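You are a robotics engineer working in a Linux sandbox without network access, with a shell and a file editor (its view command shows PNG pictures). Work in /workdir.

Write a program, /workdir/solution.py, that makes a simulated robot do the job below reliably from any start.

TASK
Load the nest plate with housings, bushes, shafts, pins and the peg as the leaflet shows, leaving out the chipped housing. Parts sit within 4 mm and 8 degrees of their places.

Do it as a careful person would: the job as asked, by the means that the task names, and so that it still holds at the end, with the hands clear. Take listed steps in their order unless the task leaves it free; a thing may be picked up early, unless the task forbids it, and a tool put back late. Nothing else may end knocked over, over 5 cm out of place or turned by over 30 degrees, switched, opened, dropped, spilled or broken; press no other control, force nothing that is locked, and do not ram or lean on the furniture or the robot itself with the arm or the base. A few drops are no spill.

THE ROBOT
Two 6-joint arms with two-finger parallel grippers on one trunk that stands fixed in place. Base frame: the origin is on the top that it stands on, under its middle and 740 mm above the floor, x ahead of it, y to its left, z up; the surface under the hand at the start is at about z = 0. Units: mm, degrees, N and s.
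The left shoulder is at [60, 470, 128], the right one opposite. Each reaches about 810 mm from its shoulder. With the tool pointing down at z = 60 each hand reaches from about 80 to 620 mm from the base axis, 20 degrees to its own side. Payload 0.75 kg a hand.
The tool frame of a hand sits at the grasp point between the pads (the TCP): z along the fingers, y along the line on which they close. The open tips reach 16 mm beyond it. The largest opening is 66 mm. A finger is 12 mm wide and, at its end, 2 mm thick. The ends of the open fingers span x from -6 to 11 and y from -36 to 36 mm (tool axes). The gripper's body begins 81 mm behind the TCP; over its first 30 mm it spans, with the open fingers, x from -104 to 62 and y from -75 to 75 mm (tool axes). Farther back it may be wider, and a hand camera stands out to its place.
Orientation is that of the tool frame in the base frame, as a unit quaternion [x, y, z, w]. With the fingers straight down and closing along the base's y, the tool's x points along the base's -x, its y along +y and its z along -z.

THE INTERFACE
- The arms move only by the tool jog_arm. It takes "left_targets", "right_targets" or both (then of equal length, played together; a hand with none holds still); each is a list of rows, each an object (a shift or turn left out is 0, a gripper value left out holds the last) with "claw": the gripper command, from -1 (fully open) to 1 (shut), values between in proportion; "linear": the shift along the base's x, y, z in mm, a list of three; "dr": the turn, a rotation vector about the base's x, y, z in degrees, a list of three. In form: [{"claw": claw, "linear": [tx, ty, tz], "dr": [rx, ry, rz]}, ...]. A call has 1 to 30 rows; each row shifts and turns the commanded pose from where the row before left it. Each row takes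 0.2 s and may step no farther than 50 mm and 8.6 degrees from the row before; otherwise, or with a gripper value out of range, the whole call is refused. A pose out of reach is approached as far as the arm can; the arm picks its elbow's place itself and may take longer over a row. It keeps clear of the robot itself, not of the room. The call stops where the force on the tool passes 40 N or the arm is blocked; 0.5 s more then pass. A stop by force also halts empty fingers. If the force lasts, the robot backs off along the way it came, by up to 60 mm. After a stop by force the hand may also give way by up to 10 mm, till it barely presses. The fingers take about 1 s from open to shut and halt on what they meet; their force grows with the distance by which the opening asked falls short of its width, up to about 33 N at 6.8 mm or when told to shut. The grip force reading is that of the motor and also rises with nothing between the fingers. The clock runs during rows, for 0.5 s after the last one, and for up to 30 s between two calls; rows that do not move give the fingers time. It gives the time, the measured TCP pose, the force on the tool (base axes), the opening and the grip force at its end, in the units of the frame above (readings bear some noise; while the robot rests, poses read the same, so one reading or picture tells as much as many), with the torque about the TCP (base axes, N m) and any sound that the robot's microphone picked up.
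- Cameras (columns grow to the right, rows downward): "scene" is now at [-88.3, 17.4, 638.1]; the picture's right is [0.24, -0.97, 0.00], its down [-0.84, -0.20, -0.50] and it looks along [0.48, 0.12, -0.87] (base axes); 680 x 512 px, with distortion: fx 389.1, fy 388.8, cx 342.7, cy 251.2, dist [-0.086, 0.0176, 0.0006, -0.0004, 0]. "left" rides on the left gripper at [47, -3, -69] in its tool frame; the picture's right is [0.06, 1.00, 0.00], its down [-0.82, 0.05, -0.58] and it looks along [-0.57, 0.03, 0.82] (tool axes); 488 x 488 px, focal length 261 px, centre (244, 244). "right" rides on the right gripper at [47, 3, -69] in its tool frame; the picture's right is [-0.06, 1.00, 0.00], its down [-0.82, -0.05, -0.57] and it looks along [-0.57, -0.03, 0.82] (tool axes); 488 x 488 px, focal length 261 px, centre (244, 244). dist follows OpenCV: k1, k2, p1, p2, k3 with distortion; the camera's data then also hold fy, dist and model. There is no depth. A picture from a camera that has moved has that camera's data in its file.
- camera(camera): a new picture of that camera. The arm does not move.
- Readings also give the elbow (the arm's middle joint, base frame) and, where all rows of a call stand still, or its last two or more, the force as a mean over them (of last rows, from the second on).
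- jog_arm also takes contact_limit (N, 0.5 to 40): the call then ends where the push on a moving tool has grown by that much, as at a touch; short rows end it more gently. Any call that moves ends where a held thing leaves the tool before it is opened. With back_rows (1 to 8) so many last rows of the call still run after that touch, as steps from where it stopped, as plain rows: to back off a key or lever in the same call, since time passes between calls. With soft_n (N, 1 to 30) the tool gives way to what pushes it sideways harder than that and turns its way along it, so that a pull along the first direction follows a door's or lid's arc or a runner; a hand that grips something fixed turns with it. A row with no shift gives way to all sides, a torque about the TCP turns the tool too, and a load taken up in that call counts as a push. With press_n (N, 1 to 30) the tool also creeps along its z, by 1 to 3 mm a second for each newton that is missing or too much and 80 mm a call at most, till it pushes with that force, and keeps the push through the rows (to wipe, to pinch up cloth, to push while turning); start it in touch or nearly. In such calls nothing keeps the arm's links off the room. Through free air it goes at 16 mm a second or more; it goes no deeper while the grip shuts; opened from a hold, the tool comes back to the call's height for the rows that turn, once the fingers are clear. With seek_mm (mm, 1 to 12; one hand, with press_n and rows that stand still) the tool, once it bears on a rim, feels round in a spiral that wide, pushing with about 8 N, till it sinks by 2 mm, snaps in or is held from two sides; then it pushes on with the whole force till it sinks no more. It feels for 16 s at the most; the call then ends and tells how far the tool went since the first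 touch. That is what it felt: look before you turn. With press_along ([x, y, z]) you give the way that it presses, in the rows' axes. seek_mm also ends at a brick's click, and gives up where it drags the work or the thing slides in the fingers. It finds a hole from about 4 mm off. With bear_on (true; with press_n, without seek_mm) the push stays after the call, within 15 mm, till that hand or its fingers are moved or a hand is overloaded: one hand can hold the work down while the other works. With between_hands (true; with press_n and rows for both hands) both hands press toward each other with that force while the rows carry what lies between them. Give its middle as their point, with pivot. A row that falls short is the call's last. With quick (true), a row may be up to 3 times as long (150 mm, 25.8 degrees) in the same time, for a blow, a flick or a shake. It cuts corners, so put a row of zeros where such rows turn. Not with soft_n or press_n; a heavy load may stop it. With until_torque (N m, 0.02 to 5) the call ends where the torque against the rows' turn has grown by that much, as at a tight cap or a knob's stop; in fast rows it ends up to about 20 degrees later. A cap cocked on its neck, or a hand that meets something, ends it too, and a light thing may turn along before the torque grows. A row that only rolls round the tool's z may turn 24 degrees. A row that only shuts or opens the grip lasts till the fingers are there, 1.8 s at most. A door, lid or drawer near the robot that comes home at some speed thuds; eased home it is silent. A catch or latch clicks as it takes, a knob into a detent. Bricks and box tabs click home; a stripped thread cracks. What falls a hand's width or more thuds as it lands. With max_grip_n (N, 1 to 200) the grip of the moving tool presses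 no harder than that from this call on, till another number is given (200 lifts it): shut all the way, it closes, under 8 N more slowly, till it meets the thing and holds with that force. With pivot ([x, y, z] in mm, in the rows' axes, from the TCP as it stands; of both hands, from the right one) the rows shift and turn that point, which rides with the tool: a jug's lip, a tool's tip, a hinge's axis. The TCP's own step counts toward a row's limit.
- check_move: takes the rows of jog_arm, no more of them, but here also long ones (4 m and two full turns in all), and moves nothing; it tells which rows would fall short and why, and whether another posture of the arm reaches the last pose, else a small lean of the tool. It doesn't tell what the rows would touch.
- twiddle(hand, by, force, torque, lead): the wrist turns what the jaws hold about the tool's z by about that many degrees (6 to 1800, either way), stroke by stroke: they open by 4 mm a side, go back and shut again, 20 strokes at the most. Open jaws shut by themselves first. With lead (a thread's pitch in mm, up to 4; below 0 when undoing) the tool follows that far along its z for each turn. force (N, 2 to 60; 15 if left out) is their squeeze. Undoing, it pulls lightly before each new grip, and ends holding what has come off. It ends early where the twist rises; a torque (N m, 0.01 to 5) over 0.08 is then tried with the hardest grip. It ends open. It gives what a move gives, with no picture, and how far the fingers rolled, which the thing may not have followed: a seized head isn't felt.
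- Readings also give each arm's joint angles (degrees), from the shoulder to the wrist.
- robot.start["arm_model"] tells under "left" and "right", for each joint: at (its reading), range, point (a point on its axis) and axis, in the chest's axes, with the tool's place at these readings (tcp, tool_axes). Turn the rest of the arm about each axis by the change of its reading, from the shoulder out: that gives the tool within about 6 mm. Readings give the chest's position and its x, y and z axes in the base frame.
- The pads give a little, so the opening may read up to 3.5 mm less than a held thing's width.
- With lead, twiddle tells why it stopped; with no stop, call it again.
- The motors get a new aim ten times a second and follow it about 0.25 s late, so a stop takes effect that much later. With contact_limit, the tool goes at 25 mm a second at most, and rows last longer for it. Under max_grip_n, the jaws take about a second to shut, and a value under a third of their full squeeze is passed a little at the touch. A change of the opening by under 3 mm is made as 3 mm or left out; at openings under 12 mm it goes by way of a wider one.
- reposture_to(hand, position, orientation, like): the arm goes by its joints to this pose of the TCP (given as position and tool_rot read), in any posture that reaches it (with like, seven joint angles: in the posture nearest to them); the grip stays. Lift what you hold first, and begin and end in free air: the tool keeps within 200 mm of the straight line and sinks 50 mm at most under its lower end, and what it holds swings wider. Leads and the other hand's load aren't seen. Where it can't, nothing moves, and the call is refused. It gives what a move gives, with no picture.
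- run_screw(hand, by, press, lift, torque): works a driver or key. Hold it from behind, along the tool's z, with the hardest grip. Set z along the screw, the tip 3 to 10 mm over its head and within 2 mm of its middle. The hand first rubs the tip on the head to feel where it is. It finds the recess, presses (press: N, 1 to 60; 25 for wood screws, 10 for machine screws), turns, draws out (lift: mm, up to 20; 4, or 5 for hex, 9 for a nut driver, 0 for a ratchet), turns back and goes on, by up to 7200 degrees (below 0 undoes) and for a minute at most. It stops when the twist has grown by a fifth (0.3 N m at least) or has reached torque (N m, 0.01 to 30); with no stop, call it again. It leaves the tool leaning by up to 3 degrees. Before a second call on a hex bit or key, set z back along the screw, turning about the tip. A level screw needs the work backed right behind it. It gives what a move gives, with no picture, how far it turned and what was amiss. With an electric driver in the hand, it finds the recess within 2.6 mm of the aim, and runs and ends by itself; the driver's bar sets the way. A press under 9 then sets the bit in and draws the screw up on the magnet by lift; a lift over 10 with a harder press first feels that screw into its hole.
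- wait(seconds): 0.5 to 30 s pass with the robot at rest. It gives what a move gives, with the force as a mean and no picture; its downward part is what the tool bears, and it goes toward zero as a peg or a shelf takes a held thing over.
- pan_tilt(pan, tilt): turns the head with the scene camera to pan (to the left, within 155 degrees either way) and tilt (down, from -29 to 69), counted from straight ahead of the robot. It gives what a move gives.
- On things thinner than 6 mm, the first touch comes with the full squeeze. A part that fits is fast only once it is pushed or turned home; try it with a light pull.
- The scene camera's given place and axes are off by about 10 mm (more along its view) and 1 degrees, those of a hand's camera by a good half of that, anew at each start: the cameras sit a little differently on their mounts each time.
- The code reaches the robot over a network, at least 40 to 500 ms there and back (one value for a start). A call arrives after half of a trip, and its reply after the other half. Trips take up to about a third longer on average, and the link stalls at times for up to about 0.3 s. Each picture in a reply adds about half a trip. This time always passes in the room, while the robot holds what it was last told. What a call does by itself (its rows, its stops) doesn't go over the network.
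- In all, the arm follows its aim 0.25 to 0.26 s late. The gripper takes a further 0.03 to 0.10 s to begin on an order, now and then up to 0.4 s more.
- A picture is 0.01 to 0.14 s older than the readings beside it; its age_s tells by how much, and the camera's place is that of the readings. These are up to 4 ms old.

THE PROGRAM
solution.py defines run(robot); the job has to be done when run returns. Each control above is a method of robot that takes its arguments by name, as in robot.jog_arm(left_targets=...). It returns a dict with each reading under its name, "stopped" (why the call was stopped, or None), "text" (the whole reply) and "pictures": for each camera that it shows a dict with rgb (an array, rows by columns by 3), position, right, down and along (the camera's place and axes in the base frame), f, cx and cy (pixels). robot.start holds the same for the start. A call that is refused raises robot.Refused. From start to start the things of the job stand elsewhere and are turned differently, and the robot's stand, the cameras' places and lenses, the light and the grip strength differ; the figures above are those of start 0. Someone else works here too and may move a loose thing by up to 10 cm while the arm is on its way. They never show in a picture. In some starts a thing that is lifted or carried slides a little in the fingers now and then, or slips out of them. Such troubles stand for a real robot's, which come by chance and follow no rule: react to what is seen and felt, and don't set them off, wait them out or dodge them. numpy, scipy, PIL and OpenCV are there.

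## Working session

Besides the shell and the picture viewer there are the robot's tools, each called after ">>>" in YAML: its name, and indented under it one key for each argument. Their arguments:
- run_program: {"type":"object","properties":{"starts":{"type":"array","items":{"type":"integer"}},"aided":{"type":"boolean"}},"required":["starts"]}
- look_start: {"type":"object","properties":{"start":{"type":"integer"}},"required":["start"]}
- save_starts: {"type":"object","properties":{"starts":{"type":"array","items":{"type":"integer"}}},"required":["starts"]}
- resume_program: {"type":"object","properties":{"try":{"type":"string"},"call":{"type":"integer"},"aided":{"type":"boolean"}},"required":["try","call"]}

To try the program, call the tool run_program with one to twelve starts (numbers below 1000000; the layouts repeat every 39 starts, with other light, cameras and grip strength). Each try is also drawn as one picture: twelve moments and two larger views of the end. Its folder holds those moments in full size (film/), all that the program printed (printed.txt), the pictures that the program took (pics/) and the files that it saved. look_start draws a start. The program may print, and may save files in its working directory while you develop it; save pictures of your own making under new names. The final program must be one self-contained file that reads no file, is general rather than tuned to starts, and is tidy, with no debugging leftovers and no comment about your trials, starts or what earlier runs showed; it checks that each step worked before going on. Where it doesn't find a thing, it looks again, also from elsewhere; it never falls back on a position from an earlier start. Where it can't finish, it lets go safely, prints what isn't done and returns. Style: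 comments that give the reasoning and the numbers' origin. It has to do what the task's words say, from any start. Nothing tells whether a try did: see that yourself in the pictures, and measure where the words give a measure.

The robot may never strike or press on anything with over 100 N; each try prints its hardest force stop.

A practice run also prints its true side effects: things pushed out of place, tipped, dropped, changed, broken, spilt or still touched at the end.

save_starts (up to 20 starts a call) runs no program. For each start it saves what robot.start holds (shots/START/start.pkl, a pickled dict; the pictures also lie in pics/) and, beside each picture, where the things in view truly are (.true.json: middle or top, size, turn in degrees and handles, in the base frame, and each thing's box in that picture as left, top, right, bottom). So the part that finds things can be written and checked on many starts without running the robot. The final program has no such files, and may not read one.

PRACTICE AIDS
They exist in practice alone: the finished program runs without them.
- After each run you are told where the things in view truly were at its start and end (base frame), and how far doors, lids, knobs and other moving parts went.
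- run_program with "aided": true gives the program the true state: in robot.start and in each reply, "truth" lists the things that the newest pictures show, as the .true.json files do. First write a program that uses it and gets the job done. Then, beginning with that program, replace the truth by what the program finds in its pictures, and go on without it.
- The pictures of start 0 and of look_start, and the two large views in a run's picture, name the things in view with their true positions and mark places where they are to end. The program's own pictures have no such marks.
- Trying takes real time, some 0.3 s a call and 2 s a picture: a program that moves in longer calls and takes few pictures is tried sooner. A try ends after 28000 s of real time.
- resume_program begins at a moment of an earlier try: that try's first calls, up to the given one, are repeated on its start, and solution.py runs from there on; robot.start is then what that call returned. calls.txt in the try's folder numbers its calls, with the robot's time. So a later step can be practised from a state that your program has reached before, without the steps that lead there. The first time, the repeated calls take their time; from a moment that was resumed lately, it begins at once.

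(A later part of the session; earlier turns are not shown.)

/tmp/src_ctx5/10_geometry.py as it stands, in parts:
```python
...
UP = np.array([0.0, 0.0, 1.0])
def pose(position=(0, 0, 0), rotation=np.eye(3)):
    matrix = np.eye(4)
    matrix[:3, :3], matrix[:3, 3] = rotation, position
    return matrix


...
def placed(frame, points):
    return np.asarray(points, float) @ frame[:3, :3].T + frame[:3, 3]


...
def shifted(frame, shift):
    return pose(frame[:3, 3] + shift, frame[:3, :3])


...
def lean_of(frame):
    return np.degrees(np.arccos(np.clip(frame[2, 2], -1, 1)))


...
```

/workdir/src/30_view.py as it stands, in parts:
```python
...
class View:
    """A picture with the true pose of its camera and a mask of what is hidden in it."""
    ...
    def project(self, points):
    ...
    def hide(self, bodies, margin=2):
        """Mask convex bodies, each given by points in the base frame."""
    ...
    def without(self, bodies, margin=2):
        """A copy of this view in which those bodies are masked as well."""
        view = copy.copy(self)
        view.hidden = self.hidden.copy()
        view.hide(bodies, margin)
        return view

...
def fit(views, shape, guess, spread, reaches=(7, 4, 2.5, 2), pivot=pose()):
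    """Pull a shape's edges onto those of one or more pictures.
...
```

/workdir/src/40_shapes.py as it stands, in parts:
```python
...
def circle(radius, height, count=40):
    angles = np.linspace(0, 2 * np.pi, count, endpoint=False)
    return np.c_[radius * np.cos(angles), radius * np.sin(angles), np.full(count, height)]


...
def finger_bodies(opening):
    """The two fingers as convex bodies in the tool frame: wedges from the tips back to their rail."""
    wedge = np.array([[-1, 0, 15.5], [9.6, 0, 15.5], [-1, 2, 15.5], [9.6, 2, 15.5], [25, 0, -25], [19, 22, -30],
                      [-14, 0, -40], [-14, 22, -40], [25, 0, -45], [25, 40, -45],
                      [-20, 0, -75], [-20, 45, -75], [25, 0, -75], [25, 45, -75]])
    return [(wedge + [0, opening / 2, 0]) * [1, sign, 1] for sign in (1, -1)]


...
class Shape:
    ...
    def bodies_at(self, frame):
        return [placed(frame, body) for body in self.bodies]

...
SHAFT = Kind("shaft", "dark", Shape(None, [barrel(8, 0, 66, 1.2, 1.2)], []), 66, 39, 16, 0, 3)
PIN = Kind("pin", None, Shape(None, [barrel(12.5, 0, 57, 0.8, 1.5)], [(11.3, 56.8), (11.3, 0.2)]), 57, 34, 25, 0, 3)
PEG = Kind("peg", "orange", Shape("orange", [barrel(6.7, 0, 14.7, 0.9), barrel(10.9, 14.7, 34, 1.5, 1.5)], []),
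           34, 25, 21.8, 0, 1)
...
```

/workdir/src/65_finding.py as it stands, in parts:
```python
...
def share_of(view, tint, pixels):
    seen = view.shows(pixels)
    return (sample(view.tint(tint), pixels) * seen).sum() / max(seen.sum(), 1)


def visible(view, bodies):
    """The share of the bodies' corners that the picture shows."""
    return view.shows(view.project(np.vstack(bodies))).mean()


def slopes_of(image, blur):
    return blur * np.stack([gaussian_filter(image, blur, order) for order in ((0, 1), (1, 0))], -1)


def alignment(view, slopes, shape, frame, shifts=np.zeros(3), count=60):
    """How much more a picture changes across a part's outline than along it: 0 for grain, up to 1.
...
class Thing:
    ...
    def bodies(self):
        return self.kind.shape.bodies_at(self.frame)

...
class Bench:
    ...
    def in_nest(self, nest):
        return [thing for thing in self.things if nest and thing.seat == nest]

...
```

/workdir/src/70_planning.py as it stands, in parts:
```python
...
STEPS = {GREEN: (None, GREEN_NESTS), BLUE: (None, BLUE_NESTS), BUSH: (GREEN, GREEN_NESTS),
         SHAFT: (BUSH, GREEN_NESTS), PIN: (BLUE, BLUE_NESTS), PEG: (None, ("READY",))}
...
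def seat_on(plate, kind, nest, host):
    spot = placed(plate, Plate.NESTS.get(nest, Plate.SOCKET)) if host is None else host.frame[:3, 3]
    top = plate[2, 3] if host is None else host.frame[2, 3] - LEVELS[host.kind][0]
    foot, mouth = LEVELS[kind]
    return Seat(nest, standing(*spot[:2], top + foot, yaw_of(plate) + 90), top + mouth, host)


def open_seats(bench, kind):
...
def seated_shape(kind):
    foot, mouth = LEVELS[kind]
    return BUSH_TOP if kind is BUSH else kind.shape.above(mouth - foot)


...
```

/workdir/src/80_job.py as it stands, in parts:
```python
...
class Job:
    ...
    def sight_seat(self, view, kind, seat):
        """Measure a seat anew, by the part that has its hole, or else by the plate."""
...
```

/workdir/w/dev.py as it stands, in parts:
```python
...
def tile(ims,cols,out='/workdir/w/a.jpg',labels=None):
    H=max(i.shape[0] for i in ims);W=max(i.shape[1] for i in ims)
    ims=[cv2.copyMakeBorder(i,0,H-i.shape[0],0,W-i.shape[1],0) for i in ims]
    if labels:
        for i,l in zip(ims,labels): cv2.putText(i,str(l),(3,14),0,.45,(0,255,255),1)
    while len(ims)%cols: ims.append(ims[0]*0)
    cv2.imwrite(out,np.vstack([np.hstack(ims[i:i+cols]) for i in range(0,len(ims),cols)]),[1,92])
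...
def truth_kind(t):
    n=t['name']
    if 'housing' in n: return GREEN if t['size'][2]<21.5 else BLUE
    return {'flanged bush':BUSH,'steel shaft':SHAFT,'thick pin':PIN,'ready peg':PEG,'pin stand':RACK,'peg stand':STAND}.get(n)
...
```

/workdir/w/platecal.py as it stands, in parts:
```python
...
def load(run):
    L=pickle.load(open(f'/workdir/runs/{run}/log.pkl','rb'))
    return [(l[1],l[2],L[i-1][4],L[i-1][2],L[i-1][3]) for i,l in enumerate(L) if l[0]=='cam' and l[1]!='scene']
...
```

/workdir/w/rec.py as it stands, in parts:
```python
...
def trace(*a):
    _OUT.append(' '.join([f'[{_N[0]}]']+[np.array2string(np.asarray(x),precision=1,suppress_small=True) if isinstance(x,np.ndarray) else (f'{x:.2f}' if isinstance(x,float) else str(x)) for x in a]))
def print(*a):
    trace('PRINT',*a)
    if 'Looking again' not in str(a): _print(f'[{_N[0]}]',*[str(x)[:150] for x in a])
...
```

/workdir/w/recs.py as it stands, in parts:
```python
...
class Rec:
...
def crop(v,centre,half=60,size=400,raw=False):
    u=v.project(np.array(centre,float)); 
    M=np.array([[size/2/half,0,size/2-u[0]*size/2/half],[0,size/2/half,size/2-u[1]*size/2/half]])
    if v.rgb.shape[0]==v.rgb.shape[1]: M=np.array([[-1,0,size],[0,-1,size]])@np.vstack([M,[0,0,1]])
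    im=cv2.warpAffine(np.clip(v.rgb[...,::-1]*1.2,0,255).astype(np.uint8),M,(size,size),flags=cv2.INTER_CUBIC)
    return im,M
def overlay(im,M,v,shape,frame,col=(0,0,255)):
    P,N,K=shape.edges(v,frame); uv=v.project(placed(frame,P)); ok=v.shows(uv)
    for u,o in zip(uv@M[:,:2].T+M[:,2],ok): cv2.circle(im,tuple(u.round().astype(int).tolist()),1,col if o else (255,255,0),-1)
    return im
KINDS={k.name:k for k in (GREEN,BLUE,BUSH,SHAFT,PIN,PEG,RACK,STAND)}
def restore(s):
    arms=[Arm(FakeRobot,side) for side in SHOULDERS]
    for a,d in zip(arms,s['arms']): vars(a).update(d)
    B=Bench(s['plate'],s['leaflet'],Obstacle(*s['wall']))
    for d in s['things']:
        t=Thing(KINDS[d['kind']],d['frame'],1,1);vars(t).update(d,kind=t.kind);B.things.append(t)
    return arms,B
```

```bash
cd /workdir && cat build.py w/rec.py w/drop.py w/state.py w/recs.py w/dev.py w/tr.py w/hunts.py
```

```text
import sys,glob
parts=sorted(glob.glob('/workdir/src/*.py'))+sys.argv[1:]
text=''.join(open(p).read() for p in parts).rstrip()+'\n'
if not sys.argv[1:]: text=''.join(l for l in text.splitlines(True) if not l.rstrip().endswith('#D'))
open('/workdir/solution.py','w').write(text)
import pickle, time, traceback
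_N=[0];_LOG=[];_OUT=[]
_print=print
def trace(*a):
    _OUT.append(' '.join([f'[{_N[0]}]']+[np.array2string(np.asarray(x),precision=1,suppress_small=True) if isinstance(x,np.ndarray) else (f'{x:.2f}' if isinstance(x,float) else str(x)) for x in a]))
def print(*a):
    trace('PRINT',*a)
    if 'Looking again' not in str(a): _print(f'[{_N[0]}]',*[str(x)[:150] for x in a])
class _Rec:
    def __init__(s,r): s.r=r;s.start=r.start;s.Refused=r.Refused
    def __getattr__(s,n):
        def call(**k):
            _N[0]+=1;r=getattr(s.r,n)(**k);d=dict(r)
            if d.get('pictures'): d['pictures']={c:dict(p,rgb=cv2.imencode('.png',p['rgb'])[1]) for c,p in d['pictures'].items()}
            _LOG.append((n,k,d))
            if r.get('stopped') or 'out of reach' in r['text'] or 'sound' in r['text']: trace('!!',n,r.get('stopped'),[l[:150] for l in r['text'].split('\n') if 'reach' in l or 'sound' in l])
            return r
        return call
_run=run
_look=Arm.look;_VIEWS=[]
def _l(self):
    v=_look(self);_VIEWS.append((_N[0],self.side,v.frame,self.tool,self.width,self.errors));v.n=_N[0];return v
Arm.look=_l
_STATES={};_JOB=[]
_KINDS={k.name:k for k in (GREEN,BLUE,BUSH,SHAFT,PIN,PEG,RACK,STAND)}
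def _snap(job):
    b=job.bench
    return copy.deepcopy(dict(arms=[{k:v for k,v in vars(a).items() if k!='robot'} for a in job.arms],working=job.working and job.working.side,head_error=job.head_error,
        plate=b.plate,leaflet=b.leaflet,wall=tuple(b.wall),things=[dict(vars(t),kind=t.kind.name) for t in b.things],
        load=job.load and dict(vars(job.load),kind=job.load.kind.name),hold=(job.taken,job.held,job.mishap)))
def _restore(job,s):
    for a,d in zip(job.arms,s['arms']): vars(a).update(d)
    job.working={a.side:a for a in job.arms}.get(s['working']);job.head_error=s['head_error']
    job.bench=Bench(s['plate'],s['leaflet'],Obstacle(*s['wall']))
    def mk(d):
        t=Thing(_KINDS[d['kind']],d['frame'],1,1);vars(t).update(d,kind=t.kind);return t
    job.bench.things=[mk(d) for d in s['things']]
    if 'hold' in s: job.load=s['load'] and mk(s['load']);job.taken,job.held,job.mishap=s['hold']
_init=Job.__init__
def _i(self,robot): _init(self,robot);_JOB[:]=[self]
Job.__init__=_i
def _wrap(name):
    f=getattr(Job,name)
    def g(self,*a):
        _STATES.setdefault(_N[0],_snap(self));return f(self,*a)
    setattr(Job,name,g)
_wrap('advance');_wrap('recover')
_HUNTS=[]
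_fa=getattr(Bench,'find_astray',None)
def _f(self,views,kind,spot):
    _HUNTS.append(dict(n=_N[0],views=[v.n for v in views],kind=kind.name,spot=spot,state=_snap(_JOB[0])))
    t=time.process_time();r=_fa(self,views,kind,spot)
    if r: trace('  found',r.middle,'lean',lean_of(r.frame),r.rating,'cpu',time.process_time()-t)
    return r
Bench.find_astray=_f
def run(robot):
    t0=time.time()
    try: _run(_Rec(robot))
    except Exception: _print(traceback.format_exc()[-700:]);trace(traceback.format_exc())
    trace('real',time.time()-t0,'cpu',time.process_time())
    open('trace.txt','w').write('\n'.join(_OUT)+'\n')
    pickle.dump(_HUNTS,open('hunts.pkl','wb'))
    pickle.dump(_STATES,open('states.pkl','wb'))
    pickle.dump((dict(robot.start),_LOG,_VIEWS),open('rec.pkl','wb'))
# dev only: let parts go on purpose, to practise the recovery
_HAZ=0.016
_rng=np.random.default_rng(int(time.time()*1e6)%2**31)
_play=Arm.play;_ARMED=[False]
def _p(self,rows):
    job=_JOB[0]
    if job.holds(self) and _ARMED[0] and any(rows):
        hits=[i for i in range(min(len(rows),26)) if _rng.random()<_HAZ]
        if hits:
            i=hits[0];c=1-2*min(self.width+9,66)/OPEN
            part=[dict(r,claw=1) for r in rows[:i]]+[dict(r,claw=c) for r in rows[i:i+3]]
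            self.note(self.robot.jog_arm(**{self.side+'_targets':part}))
            self.note(self.robot.jog_arm(**{self.side+'_targets':[{'claw':1},{'claw':1}]}))
            self.command,self.command_known=self.joints-self.lag(self.joints),False
            trace('DROP',job.load.kind.name,(self.tool@job.held)[:3,3],self.width)
            raise Setback('injected drop')
    return _play(self,rows)
Arm.play=_p
def _arm(name,before,after):
    f=getattr(Job,name)
    def g(self,*a):
        if before is not None: _ARMED[0]=before
        r=f(self,*a)
        if after is not None: _ARMED[0]=after
        return r
    setattr(Job,name,g)
_arm('pick',False,True);_arm('descend',False,None)
# python3 w/state.py extra.py|- RUN:CALL ...: solution.py that goes on from those states (for resume_program)
import sys,pickle,glob,os,base64
out={}
for a in sys.argv[2:]:
    r,n=a.split(':');n=int(n)
    d=glob.glob(f'/workdir/runs/{r}*')[0]
    S=pickle.load(open(d+'/states.pkl','rb'));assert n in S,sorted(S)
    calls=[l.split() for l in open(d+'/calls.txt') if l.split() and l.split()[0].isdigit()]
    out[float([c for c in calls if int(c[0])==n][0][1])]=(n,S[n])
os.system('cd /workdir && python3 build.py w/rec.py')
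extra=open(sys.argv[1]).read() if sys.argv[1]!='-' else ''
open('/workdir/solution.py','a').write(f'''
import base64
_S=pickle.loads(base64.b64decode({base64.b64encode(pickle.dumps(out))!r}))
def _su(job):
    t=job.robot.start.get("t");n,s=_S[min(_S,key=lambda k:abs(k-t)) if t else list(_S)[0]]
    _N[0]=n;_restore(job,s)
Job.set_up=_su
_note=Arm.note
def _n(self,r):
    if self.side+"_width" in r: _note(self,r)
    else: self.joints=np.zeros(6)
Arm.note=_n
'''+extra)
print(list(out))
exec(open('/workdir/w/dev.py').read())
class Rec:
    def __init__(s,name):
        s.dir=glob.glob(f'/workdir/runs/{name}*')[0]
        s.start,s.log,views=pickle.load(open(s.dir+'/rec.pkl','rb'))[:3]
        s.views={v[0]:v for v in views}
    def pic(s,n):
        p=list(s.log[n-1][2]['pictures'].values())[0]
        return dict(p,rgb=cv2.imdecode(p['rgb'],1))
    def view(s,n):
        _,side,frame,tool,w=s.views[n][:5]
        v=View(s.pic(n),frame);v.hide([placed(tool,b) for b in finger_bodies(w)]);v.tool=tool;v.side=side;v.width=w
        return v
def crop(v,centre,half=60,size=400,raw=False):
    u=v.project(np.array(centre,float)); 
    M=np.array([[size/2/half,0,size/2-u[0]*size/2/half],[0,size/2/half,size/2-u[1]*size/2/half]])
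    if v.rgb.shape[0]==v.rgb.shape[1]: M=np.array([[-1,0,size],[0,-1,size]])@np.vstack([M,[0,0,1]])
    im=cv2.warpAffine(np.clip(v.rgb[...,::-1]*1.2,0,255).astype(np.uint8),M,(size,size),flags=cv2.INTER_CUBIC)
    return im,M
def overlay(im,M,v,shape,frame,col=(0,0,255)):
    P,N,K=shape.edges(v,frame); uv=v.project(placed(frame,P)); ok=v.shows(uv)
    for u,o in zip(uv@M[:,:2].T+M[:,2],ok): cv2.circle(im,tuple(u.round().astype(int).tolist()),1,col if o else (255,255,0),-1)
    return im
KINDS={k.name:k for k in (GREEN,BLUE,BUSH,SHAFT,PIN,PEG,RACK,STAND)}
def restore(s):
    arms=[Arm(FakeRobot,side) for side in SHOULDERS]
    for a,d in zip(arms,s['arms']): vars(a).update(d)
    B=Bench(s['plate'],s['leaflet'],Obstacle(*s['wall']))
    for d in s['things']:
        t=Thing(KINDS[d['kind']],d['frame'],1,1);vars(t).update(d,kind=t.kind);B.things.append(t)
    return arms,B
import sys,pickle,glob
src=''.join(open(p).read() for p in sorted(glob.glob('/workdir/src/*.py')))
exec(compile(src,'src','exec'))
np.set_printoptions(precision=2,suppress=True,linewidth=200)
def draw(view,shape,frame,sc=3,pad=25,im=None):
    P,N,K=shape.edges(view,frame); uv=view.project(placed(frame,P)); ok=view.shows(uv)
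    lo=np.clip(uv.min(0)-pad,0,None).astype(int); hi=np.minimum(uv.max(0)+pad,view.rgb.shape[1::-1]).astype(int)
    im=np.clip(view.rgb[lo[1]:hi[1],lo[0]:hi[0],::-1],0,255).astype(np.uint8)
    if im.size==0: return np.zeros((10,10,3),np.uint8)
    if sc>20: sc=sc/max(im.shape[:2])
    im=cv2.resize(im,None,fx=sc,fy=sc,interpolation=cv2.INTER_CUBIC)
    for u,o in zip((uv-lo+.5)*sc-.5,ok): cv2.circle(im,tuple(u.round().astype(int).tolist()),1,(0,0,255) if o else (255,255,0),-1)
    return im[::-1,::-1].copy() if view.rgb.shape[0]==view.rgb.shape[1] else im
def tile(ims,cols,out='/workdir/w/a.jpg',labels=None):
    H=max(i.shape[0] for i in ims);W=max(i.shape[1] for i in ims)
    ims=[cv2.copyMakeBorder(i,0,H-i.shape[0],0,W-i.shape[1],0) for i in ims]
    if labels:
        for i,l in zip(ims,labels): cv2.putText(i,str(l),(3,14),0,.45,(0,255,255),1)
    while len(ims)%cols: ims.append(ims[0]*0)
    cv2.imwrite(out,np.vstack([np.hstack(ims[i:i+cols]) for i in range(0,len(ims),cols)]),[1,92])
class FakeRobot:
    start=pickle.load(open('/workdir/shots/0/start.pkl','rb'))
def hand_view(D,h):
    side,tag,q,w,p,truth=h;a=Arm(FakeRobot,side);a.errors=D['errors'][side];a.joints=q
    v=View(p,a.camera_at(q,a.errors));v.hide([placed(a.tool,b) for b in finger_bodies(w)]);v.tool=a.tool;return v
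def truth_kind(t):
    n=t['name']
    if 'housing' in n: return GREEN if t['size'][2]<21.5 else BLUE
    return {'flanged bush':BUSH,'steel shaft':SHAFT,'thick pin':PIN,'ready peg':PEG,'pin stand':RACK,'peg stand':STAND}.get(n)
def truth_frame(t): return standing(*t['centre'][:2],t['foot_top_z'][0],t['yaw'])
def datasets(pat='00[89]'): 
    for f in sorted(glob.glob(f'/workdir/runs/{pat}*/data.pkl')): yield f.split('/')[3],pickle.load(open(f,'rb'))
def trace(*a): pass
import sys,re,glob
for d in sorted(glob.glob(f'/workdir/runs/{sys.argv[1]}*')):
    cur=None
    for l in open(d+'/trace.txt'):
        m=re.match(r'\[(\d+)\] +(.*)',l)
        if not m: continue
        n,t=int(m.group(1)),m.group(2)
        m=re.match(r'(green|blue|bush|shaft|pin|peg)( housing)? (left|right).*-> (.*)',t)
        if m: cur=[d[-2:],n,m.group(1),m.group(4)];pl=[]
        elif t.startswith(('plunge','wiggled')): pl.append(t[0]+re.sub(r' +',' ',t.split(' ',1)[1]))
        elif t.startswith('seen') and cur:
            if not sys.argv[2:] or cur[2] in sys.argv[2:]: print(*cur,*pl,re.sub(r' +',' ',t))
exec(open('/workdir/w/recs.py').read())
def truths(R,ns):
    out={}
    for n in ns:
        T=R.log[n-1][2].get('truth') or [];T=T if isinstance(T,list) else sum(T.values(),[])
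        for t in T: out[t['name'],tuple(np.round(np.array(t['centre'])/8))]=t
    return list(out.values())
def collect(pat):
    out=[]
    for d in sorted(glob.glob(f'/workdir/runs/{pat}*')):
        name=d.split('/')[-1];R=Rec(name);last=None
        for h in pickle.load(open(d+'/hunts.pkl','rb')):
            k=KINDS[h['kind']];_,B=restore(h['state'])
            c=[t for t in truths(R,h['views']) if truth_kind(t) is k and all(np.linalg.norm(o.middle-t['centre'])>22 for o in B.things if o.kind is k) and np.linalg.norm((t['centre']-h['spot'])[:2])<220]
            t=min(c,key=lambda t:np.linalg.norm(t['centre']-h['spot'])) if c else None
            key=(h['kind'],t and tuple(t['centre']))
            if key==last and t: continue
            last=key
            out.append(dict(h,run=name,truth=t,others=c,pics=[(n,R.log[n-1][2]['pictures'],R.views[n]) for n in h['views']]))
    return out
def hviews(h):
    V=[]
    for n,p,(_,side,frame,tool,w,*_2) in h['pics']:
        p=list(p.values())[0];v=View(dict(p,rgb=cv2.imdecode(p['rgb'],1)),frame);v.hide([placed(tool,b) for b in finger_bodies(w)]);v.n=n;V.append(v)
    return V
if sys.argv[1:2]==['collect']:
    H=sum((collect(p) for p in sys.argv[2:]),[]);pickle.dump(H,open('/workdir/w/hunts.pkl','wb'))
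    print(len(H),collections.Counter((h['kind'][:5],h['truth'] and min(h['truth']['tilt']//20*20,180)) for h in H))
```

```bash
cd /workdir && cp -r src /tmp/src_ctx6 && cat > w/seen.py <<'EOF'
# collects the after-release views of runs
exec(open('/workdir/w/recs.py').read())
import re
def collect(pat):
    out=[]
    for d in sorted(glob.glob(f'/workdir/runs/{pat}*')):
        name=d.split('/')[-1];R=Rec(name);S=pickle.load(open(d+'/states.pkl','rb'));cur=None
        for l in open(d+'/trace.txt'):
            m=re.match(r'\[(\d+)\] +(.*)',l)
            if not m: continue
            n,t=int(m.group(1)),m.group(2)
            m=re.match(r'(green housing|blue housing|bush|shaft|pin|peg) (left|right).*-> (\w+)$',t)
            if m: cur=(m.group(1),m.group(3),n)
            elif t.startswith('seen') and cur:
                T=R.log[n-1][2].get('truth') or [];T=T if isinstance(T,list) else sum(T.values(),[])
                out.append(dict(run=name,n=n,kind=cur[0],nest=cur[1],state=S[cur[2]],truth=T,pics=[(n,R.log[n-1][2]['pictures'],R.views[n])]))
    return out
if sys.argv[1:2]==['collect']:
    H=sum((collect(p) for p in sys.argv[2:]),[]);pickle.dump(H,open('/workdir/w/seen.pkl','wb'));print(len(H))
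EOF
OMP_NUM_THREADS=1 python3 w/seen.py collect 016; python3 w/tr.py 016 | cut -c1-150 | awk '{print}' | sed -E 's/p\[[^]]*\]//g; s/w\[[^]]*\]/W/g' | head -70
```

```text
12 36 green B2  seen [ 0.8 0.1 0. -0.4 0.8 -0.3] 0.97 144
12 138 green A1  seen [ 0.4 -0. 0.1 -0.1 0.5 -0.1] 0.95 144
12 162 green A3  seen [ 1.7 -0.2 0.3 0.6 0.1 -0.4] 0.91 146
12 190 blue B1  seen [ 0.8 0.1 0.4 -1. -1. 0.4] 0.92 143
12 234 blue A2  seen [-0.2 -1. 0.6 0.8 -0.4 -0.2] 0.98 147
12 260 blue B3  seen [ 0.5 -0.5 0.3 0.6 -0.2 -1.3] 0.94 145
12 318 bush A1  seen [-0. -0.5 0.4 0.1 -0.1 -0. ] 0.99 75
12 357 shaft A1    seen [ 1.1 0.8 -0.2 1.8 -2.4 0. ] 0.85 55
12 381 pin B3    seen [-1.4 2.8 5.1 2.7 0.7 -0. ] 0.86 107
12 415 pin A2    seen [-0.5 0.3 0.5 0.4 0.2 0. ] 0.88 137
12 467 peg READY   seen [-1.8 2.2 3.7 -1.9 -0.7 -0. ] 1.00 58
12 499 peg READY   seen [-0.2 -0.5 0.2 -0.6 -0.4 -0. ] 1.00 50
13 32 green B2  seen [ 1.2 -0.7 -0.2 -0.4 0.8 0.2] 0.97 143
13 75 green A1  seen [-0.7 1. 0.3 -0.5 0.3 0.1] 0.94 145
13 115 green A3  seen [ 1.1 -0.4 0. -0.2 0.2 -0.6] 0.85 145
13 139 blue B1  seen [-0.6 -0.9 0.2 -1.1 -1. -0.1] 0.97 147
13 183 blue B3  W seen [ 0.4 -0.4 0.1 -0.2 -0.4 -0.1] 0.96 144
13 207 blue A2  seen [ 0.3 -0.8 0.4 0.3 -0.4 -0.4] 0.94 143
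13 337 shaft A1    seen [ 2. 2.3 4.9 0.8 -1.5 -0. ] 0.88 56
13 393 pin B3    seen [-1.4 1.6 0.9 2. 1.1 -0. ] 0.67 116
14 70 green A1  seen [-0.1 -0.1 -0. 0. 0.5 0.2] 0.93 142
14 116 green A3  seen [-0.5 -0.3 -0.1 0.1 -0.8 -0.1] 0.88 144
14 138 blue A2  seen [ 0.6 0.6 0.4 0.5 -0.8 0.1] 0.90 141
14 160 blue B1  seen [ 0.8 0.3 0.5 -0.4 0.5 0.2] 0.92 143
14 184 blue B3  seen [-0.3 0.2 0.3 0.7 -1.1 -0. ] 0.89 142
14 229 bush A1  seen [ 0.7 0. 0. 0.1 0.3 -0. ] 0.97 60
14 254 bush B2  seen [ 0.5 -0.2 -0.1 0.1 -1.2 0. ] 0.96 69
14 279 shaft B2    seen [-1.2 0.5 -0. 1.1 2.5 -0. ] 0.88 69
14 338 pin B1    seen [0.7 2.1 1.6 0.6 2.3 0. ] 0.68 126
15 53 green B2  seen [ 0.6 -0.5 0.2 -0. 0.3 -0.4] 0.94 149
15 143 green A3  seen [ 1.8 0.6 0.5 -0.5 -0.1 0.2] 0.95 149
15 168 blue A2  seen [ 0.7 -0.7 -0. -1.3 0.1 0.3] 0.95 150
15 300 blue B1  seen [-0.4 -0.4 0.3 -0.6 -0.2 -0.3] 0.95 147
15 343 blue B3  seen [-0.6 -0.6 0.5 -0.6 -0.7 -0.2] 0.93 150
15 540 pin B1    seen [ 1.3 1.4 2.2 0.3 -1. -0. ] 0.84 122
15 566 pin B3    seen [-1.1 1.2 1.4 0.2 0.6 -0. ] 0.81 140
15 608 pin A2    seen [ 0.8 0.7 5.1 -1.6 0.9 -0. ] 0.76 105
15 783 peg READY   seen [-2. 1.3 4. -2.1 -1.4 -0. ] 0.95 61
16 36 green A1  seen [-0.5 0. 0.3 -0.3 0.1 -0.4] 0.93 150
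16 59 green B2  seen [-0.2 -0.2 0.1 -1. -0.2 0.1] 0.97 150
16 80 green A3  seen [-1. 0.6 0.4 -0.3 -1. -0.6] 0.82 152
16 126 blue B1  seen [ 0.3 -0.2 0.2 -1.8 1.7 0.4] 0.96 150
16 149 blue A2  seen [ 0. 0.2 0.9 0.9 -0.3 0.4] 0.96 153
16 174 blue B3  seen [ 0.5 0.2 -0.6 -0.2 -0.5 -1.4] 0.88 121
16 217 bush B2  seen [-0.4 0.1 -0.2 0.2 -1.8 0. ] 1.00 64
16 239 bush A3  seen [-0.4 0.3 0. -0.9 -1.1 0. ] 0.97 65
16 293 bush A1  seen [ 0.3 2. 5.4 0.4 -0.6 -0. ] 0.97 68
16 609 pin B3    seen [-2.2 2.4 5.1 2.4 1.1 -0. ] 0.81 104
16 661 pin A2    seen [-0.3 0.1 0.4 0.4 0.2 0. ] 0.86 112
16 839 peg READY   seen [-1.1 1.7 5.4 -2.1 -0.9 0. ] 0.94 49
16 890 peg READY  W   seen [-1. 1.7 5. -2.1 -0.9 0. ] 1.00 50
16 931 peg READY   seen [ 0.7 0.3 0.4 -1.2 -0.1 -0. ] 1.00 46
17 36 green B2  seen [-0.5 -0.2 0.4 -0.1 0.2 -0.4] 0.95 148
17 57 green A1  seen [-0.4 -0.6 0.4 -0.2 0.4 -0.3] 0.93 149
17 99 green A3  seen [ 0.6 0.9 -0.1 -0.8 -0.3 -0. ] 0.88 151
17 124 blue B1  seen [-0.3 -0.8 0.3 -0.1 -0.2 -0. ] 0.95 150
17 149 blue A2  seen [-1. 0.2 0.1 -0. -0.1 0.1] 0.90 149
17 194 blue B3  seen [ 0.7 -0.5 0.2 0.5 0.4 -0.3] 0.98 148
17 216 bush A3  W seen [-1.5 1.9 4.3 0.4 -2.1 -0. ] 0.97 75
17 407 pin B3    seen [-1.5 1.1 0.8 3.7 2.1 -0. ] 0.86 107
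17 434 pin B1    seen [-0.1 0.8 0.1 0.6 -0.4 -0. ] 0.82 119Traceback (most recent call last):
  File "/workdir/w/seen.py", line 19, in <module>
    H=sum((collect(p) for p in sys.argv[2:]),[]);pickle.dump(H,open('/workdir/w/seen.pkl','wb'));print(len(H))
  File "/workdir/w/seen.py", line 19, in <genexpr>
    H=sum((collect(p) for p in sys.argv[2:]),[]);pickle.dump(H,open('/workdir/w/seen.pkl','wb'));print(len(H))
           ~~~~~~~^^^
  File "/workdir/w/seen.py", line 16, in collect
    out.append(dict(run=name,n=n,kind=cur[0],nest=cur[1],state=S[cur[2]],truth=T,pics=[(n,R.log[n-1][2]['pictures'],R.views[n])]))
                                                               ~^^^^^^^^
KeyError: 190
```

```bash
cd /workdir && sed -i 's/state=S\[cur\[2\]\]/state=S[max(k for k in S if k<=cur[2])]/' w/seen.py && OMP_NUM_THREADS=1 python3 w/seen.py collect 016 && cat > w/t13.py <<'EOF'
exec(open('/workdir/w/recs.py').read())
def hviews(h):
    V=[]
    for n,p,(_,side,frame,tool,w,*_2) in h['pics']:
        p=list(p.values())[0];v=View(dict(p,rgb=cv2.imdecode(p['rgb'],1)),frame);v.hide([placed(tool,b) for b in finger_bodies(w)]);v.n=n;V.append(v)
    return V
H=pickle.load(open('/workdir/w/seen.pkl','rb'));ims=[];lab=[]
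for h in H:
    k=KINDS[h['kind']]
    if k.period: continue
    arms,B=restore(h['state']);job=Job(FakeRobot);job.bench=B
    v=hviews(h)[0]
    ss=[s for s in open_seats(B,k) if s.nest==h['nest']]
    if not ss: continue
    seat=ss[0]
    for _ in range(2): seat=job.sight_seat(v.without(seated_shape(k).bodies_at(seat.frame),3),k,seat)
    t=min([t for t in h['truth'] if truth_kind(t) is k],key=lambda t:np.linalg.norm((t['centre']-seat.frame[:3,3])[:2]))
    res=[]
    for rise in (0,4,8,14):
        f=fit([v],seated_shape(k),shifted(seat.frame,rise*UP),[1.5,1.5,.3,.2,.2,.01],(6,3,2,2),pose(k.height/2*UP))
        res.append(f"{np.hypot(*(f.frame[:2,3]-seat.frame[:2,3])):.1f}/{f.support:.2f}")
        if rise==0: f0=f
    print(h['run'][-2:],h['n'],k.name,h['nest'],'z',t['centre'][2],'tilt',t['tilt'],*res,f0.count,f0.frame[:2,3]-seat.frame[:2,3])
    im,M=crop(v,placed(seat.frame,k.height*.7*UP),70,250);overlay(im,M,v,seated_shape(k),f0.frame)
    if seat.host: overlay(im,M,v,seated_shape(seat.host.kind),seat.host.frame,(0,255,0))
    ims.append(im);lab.append(f"{h['run'][-2:]} {h['n']}")
tile(ims,7,labels=lab)
EOF
OMP_NUM_THREADS=1 python3 w/t13.py
```

```text
61
12 340 bush A1 z 31.0 tilt 0 0.7/0.99 2.5/0.99 1.5/0.25 1.0/0.31 75 [ 0.66 -0.23]
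12 381 shaft A1 z 47.0 tilt 0 1.2/0.66 2.4/0.73 0.1/0.58 0.8/0.58 53 [-0.19  1.22]
12 408 pin B3 z 43.0 tilt 0 1.4/0.75 1.4/0.71 3.1/0.83 4.8/0.70 102 [-1.08 -0.83]
12 442 pin A2 z 43.0 tilt 0 0.2/0.90 2.1/0.49 1.3/0.39 1.6/0.25 137 [ 0.04 -0.2 ]
12 492 peg READY z 35.0 tilt 0 1.1/0.98 3.1/1.00 5.1/1.00 1.8/0.18 56 [-0.7 -0.8]
12 524 peg READY z 35.0 tilt 0 0.5/1.00 1.3/1.00 2.7/1.00 4.7/1.00 50 [ 0.49 -0.22]
13 366 shaft A1 z 47.0 tilt 0 1.4/0.67 2.4/0.80 0.3/0.57 1.7/0.53 52 [-1.32  0.53]
13 416 pin B3 z 43.0 tilt 0 0.6/0.73 3.2/0.76 1.0/0.33 1.8/0.31 113 [-0.6  -0.18]
14 254 bush A1 z 31.0 tilt 0 0.7/0.97 2.0/0.98 1.9/0.65 2.3/0.45 60 [0.02 0.71]
14 279 bush B2 z 31.0 tilt 0 0.4/0.91 1.8/0.90 3.9/0.92 1.6/0.28 68 [0.28 0.32]
14 303 shaft B2 z 47.0 tilt 0 0.1/0.84 1.5/0.60 0.6/0.62 0.5/0.48 67 [ 0.01 -0.12]
14 365 pin B1 z 43.0 tilt 0 1.0/0.70 1.1/0.55 1.0/0.59 1.6/0.53 125 [-0.7   0.68]
15 566 pin B1 z 43.0 tilt 0 0.4/0.75 1.5/0.84 1.2/0.46 0.6/0.48 118 [-0.43  0.02]
15 592 pin B3 z 43.0 tilt 0 0.6/0.78 3.4/0.85 2.1/0.34 1.5/0.34 138 [-0.52  0.38]
15 633 pin A2 z 43.0 tilt 0 1.0/0.70 1.5/0.73 3.0/0.70 0.3/0.42 102 [-0.81  0.62]
15 809 peg READY z 35.0 tilt 0 0.5/0.97 2.5/0.98 4.5/0.95 1.3/0.20 59 [-0.18 -0.48]
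16 239 bush B2 z 31.0 tilt 0 0.7/1.00 1.9/1.00 1.5/0.42 2.6/0.43 64 [-0.03 -0.72]
16 260 bush A3 z 31.0 tilt 0 0.7/0.98 2.0/0.94 3.3/0.93 1.2/0.51 64 [-0.4  -0.54]
16 317 bush A1 z 31.0 tilt 0 2.5/0.92 1.7/0.93 2.7/0.93 3.2/0.35 65 [-0.36  2.5 ]
16 635 pin B3 z 43.0 tilt 0 1.2/0.71 2.7/0.77 0.9/0.30 0.6/0.22 98 [-0.9  -0.79]
16 687 pin A2 z 43.0 tilt 0 0.3/0.73 1.4/0.82 1.5/0.40 0.9/0.36 112 [-0.26 -0.13]
16 861 peg READY z 35.0 tilt 0 0.3/0.94 1.7/0.94 3.2/0.92 5.4/0.90 47 [-0.34  0.02]
16 924 peg READY z 35.0 tilt 0 0.4/1.00 1.7/1.00 3.4/0.96 5.3/0.61 49 [-0.21  0.29]
16 953 peg READY z 35.0 tilt 0 0.8/1.00 1.4/1.00 2.6/1.00 4.5/0.98 46 [-0.29  0.74]
17 245 bush A3 z 31.0 tilt 0 1.2/0.82 2.3/0.84 3.8/0.65 1.1/0.17 72 [-0.8   0.85]
17 434 pin B3 z 43.0 tilt 0 0.7/0.63 1.7/0.79 3.3/0.78 1.1/0.29 104 [ 0.03 -0.73]
17 460 pin B1 z 43.0 tilt 0 0.8/0.71 1.6/0.82 1.1/0.39 1.1/0.35 119 [-0.64  0.53]
```

View /workdir/w/a.jpg

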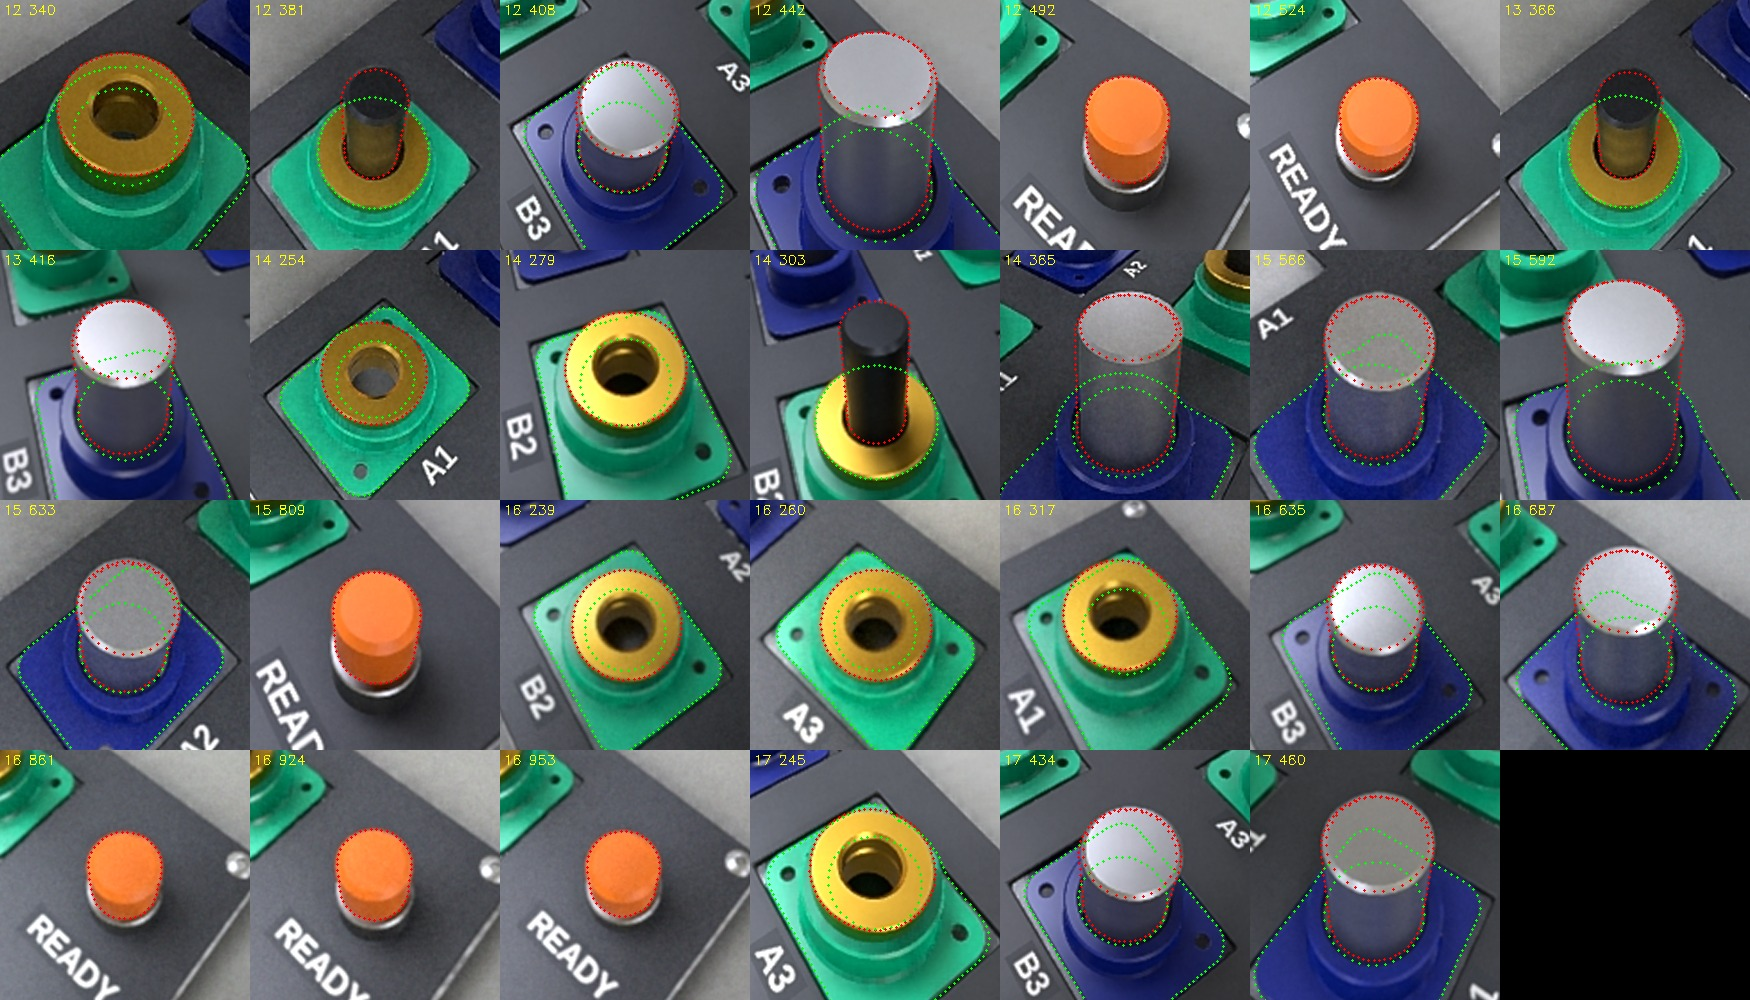

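```bash
cd /workdir && cat > w/t14.py <<'EOF'
exec(open('/workdir/w/recs.py').read())
def hviews(h):
    V=[]
    for n,p,(_,side,frame,tool,w,*_2) in h['pics']:
        p=list(p.values())[0];v=View(dict(p,rgb=cv2.imdecode(p['rgb'],1)),frame);v.hide([placed(tool,b) for b in finger_bodies(w)]);v.n=n;V.append(v)
    return V
H=pickle.load(open('/workdir/w/hunts.pkl','rb'));out=[]
def test(B,V,k,seat,rise=0):
    shape=seated_shape(k);mid=np.vstack(shape.bodies_at(seat.frame)).mean(0)
    me=[t for t in B.in_nest(seat.nest) if t.kind is k]
    V=[v.without([b for t in B.things if t not in me and np.linalg.norm(t.middle-v.eye)<np.linalg.norm(mid-v.eye) for b in t.bodies]) for v in V]
    f=fit(V,shape,shifted(seat.frame,rise*UP),[1.5,1.5,.3,.2,.2,3 if k.period else .01],(5,3,2,2),pose(k.height/2*UP))
    g=fit(V,shape,f.frame,[1.5,1.5,3,1.5,1.5,3 if k.period else .01],(4,3,2,2),pose(k.height/2*UP))
    w=np.array([visible(v,shape.bodies_at(f.frame)) for v in V])
    al=w@[alignment(v,slopes_of(v.rgb.mean(2),1.0),shape,f.frame,count=500) for v in V]/max(w.sum(),1e-3)
    top=placed(f.frame,circle(.7*shape.bodies[-1][:,0].max() if k in(SHAFT,PIN,PEG) else .8*shape.bodies[-1][:,0].max(),k.height,12))
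    col=w@[share_of(v,k.tint or 'steel',v.project(top)) for v in V]/max(w.sum(),1e-3)
    return f.support,f.count,np.hypot(*(f.frame[:2,3]-seat.frame[:2,3])),al,col,g.frame[2,3]-seat.frame[2,3],lean_of(g.frame),g.support,w.sum()
for i,h in enumerate(H):
    _,B=restore(h['state']);V=hviews(h)
    for k,(host,nests) in STEPS.items():
        for nest in nests:
            inside={t.kind:t for t in B.in_nest(nest)}
            if host and host not in inside: continue
            seat=seat_on(B.plate,k,nest,inside.get(host))
            d=np.linalg.norm((seat.frame[:3,3]-h['spot'])[:2])
            if d>170: continue
            out.append((i,h['run'][-2:],h['n'],k.name,nest,k in inside,d,test(B,V,k,seat)))
pickle.dump(out,open('/tmp/t14.pkl','wb'))
for k in STEPS:
  for lab in (True,False):
    A=np.array([o[-1] for o in out if o[3]==k.name and o[5]==lab and o[-1][-1]>1.2])
    if len(A): print(k.name,lab,len(A));print(np.percentile(A,[0,10,50,90,100],axis=0).T.round(2).tolist()[:8])
EOF
OMP_NUM_THREADS=1 python3 w/t14.py
```

```text
green housing True 59
[[0.61, 0.69, 0.87, 0.97, 0.99], [107.0, 135.6, 226.0, 308.2, 329.0], [0.1, 0.43, 1.2, 1.89, 2.47], [0.35, 0.59, 0.83, 0.93, 0.99], [0.0, 0.0, 0.94, 1.0, 1.0], [-2.42, -1.13, 0.02, 0.96, 2.01], [0.07, 0.33, 0.91, 1.7, 2.6], [0.62, 0.7, 0.87, 0.96, 0.99]]
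green housing False 17
[[0.04, 0.06, 0.09, 0.89, 0.91], [96.0, 113.2, 285.0, 312.6, 318.0], [0.56, 0.71, 1.06, 2.01, 2.47], [0.3, 0.43, 0.61, 0.97, 0.98], [0.0, 0.0, 0.0, 1.0, 1.0], [-3.0, -1.65, -0.09, 1.65, 2.05], [0.07, 0.09, 0.2, 0.63, 0.67], [0.06, 0.07, 0.1, 0.9, 0.9]]
blue housing True 48
[[0.14, 0.73, 0.88, 0.92, 0.94], [113.0, 139.5, 258.5, 313.6, 365.0], [0.09, 0.53, 1.1, 1.95, 2.82], [0.14, 0.43, 0.65, 0.76, 0.81], [0.29, 0.52, 0.93, 1.0, 1.0], [-3.77, -2.19, -0.85, 0.53, 1.19], [0.16, 0.34, 0.99, 1.94, 3.89], [0.17, 0.75, 0.89, 0.93, 0.98]]
blue housing False 30
[[0.02, 0.04, 0.08, 0.11, 0.55], [145.0, 192.7, 266.0, 309.1, 337.0], [0.42, 0.51, 1.27, 2.39, 4.61], [0.4, 0.52, 0.62, 0.68, 0.7], [0.0, 0.0, 0.0, 0.0, 1.0], [-3.59, -2.9, 0.36, 2.06, 3.97], [0.05, 0.08, 0.17, 0.53, 4.25], [0.02, 0.04, 0.08, 0.11, 0.9]]
bush True 15
[[0.56, 0.69, 0.9, 1.0, 1.0], [64.0, 75.4, 94.0, 124.0, 124.0], [0.33, 0.5, 0.85, 1.73, 2.42], [0.05, 0.36, 0.74, 0.94, 1.0], [0.31, 0.58, 0.92, 1.0, 1.0], [-2.35, -1.82, -1.03, -0.46, 0.46], [0.36, 0.54, 0.97, 1.95, 2.71], [0.58, 0.77, 0.92, 1.0, 1.0]]
bush False 49
[[0.33, 0.39, 0.57, 0.98, 1.0], [33.0, 66.8, 106.0, 136.2, 164.0], [0.22, 0.63, 1.92, 3.7, 4.37], [0.28, 0.45, 0.69, 0.86, 0.96], [0.0, 0.0, 0.0, 1.0, 1.0], [-7.14, -4.27, -1.19, 0.63, 1.5], [0.32, 0.46, 0.97, 1.89, 2.23], [0.42, 0.53, 0.61, 0.98, 1.0]]
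shaft True 1
[[0.85, 0.85, 0.85, 0.85, 0.85], [104.0, 104.0, 104.0, 104.0, 104.0], [0.99, 0.99, 0.99, 0.99, 0.99], [0.79, 0.79, 0.79, 0.79, 0.79], [0.61, 0.61, 0.61, 0.61, 0.61], [-0.96, -0.96, -0.96, -0.96, -0.96], [2.71, 2.71, 2.71, 2.71, 2.71], [0.89, 0.89, 0.89, 0.89, 0.89]]
shaft False 14
[[0.33, 0.37, 0.46, 0.74, 0.76], [80.0, 83.3, 102.0, 114.0, 119.0], [0.21, 0.42, 1.44, 1.95, 2.17], [-0.18, -0.1, 0.22, 0.86, 0.87], [0.0, 0.0, 0.2, 0.54, 0.81], [-2.7, -2.09, -1.09, 0.26, 0.92], [0.45, 0.86, 2.23, 3.12, 3.59], [0.39, 0.43, 0.49, 0.86, 0.88]]
pin True 14
[[0.6, 0.63, 0.75, 0.8, 0.84], [78.0, 97.1, 129.5, 206.4, 223.0], [0.25, 0.47, 0.97, 1.67, 1.9], [0.2, 0.51, 0.64, 0.81, 0.88], [0.82, 0.92, 1.0, 1.0, 1.0], [-3.6, -2.06, -0.78, -0.07, -0.01], [0.42, 0.62, 1.44, 2.63, 4.22], [0.58, 0.67, 0.78, 0.84, 0.87]]
pin False 37
[[0.23, 0.33, 0.4, 0.69, 0.8], [95.0, 143.8, 188.0, 215.4, 225.0], [0.14, 0.34, 0.88, 1.6, 2.18], [-0.11, 0.02, 0.14, 0.72, 0.81], [0.0, 0.08, 0.29, 1.0, 1.0], [-6.43, -4.37, -2.38, -0.6, 0.65], [0.14, 0.56, 1.52, 3.05, 5.39], [0.36, 0.4, 0.47, 0.72, 0.83]]
peg False 20
[[0.0, 0.0, 0.0, 0.9, 0.94], [45.0, 65.9, 98.0, 102.0, 115.0], [0.0, 0.0, 0.0, 0.31, 0.54], [0.19, 0.27, 0.39, 0.76, 0.82], [0.0, 0.0, 0.0, 0.9, 0.99], [-1.61, -1.04, 0.0, 0.0, 0.0], [0.0, 0.0, 0.0, 0.83, 1.18], [0.0, 0.0, 0.0, 0.91, 0.93]]
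```

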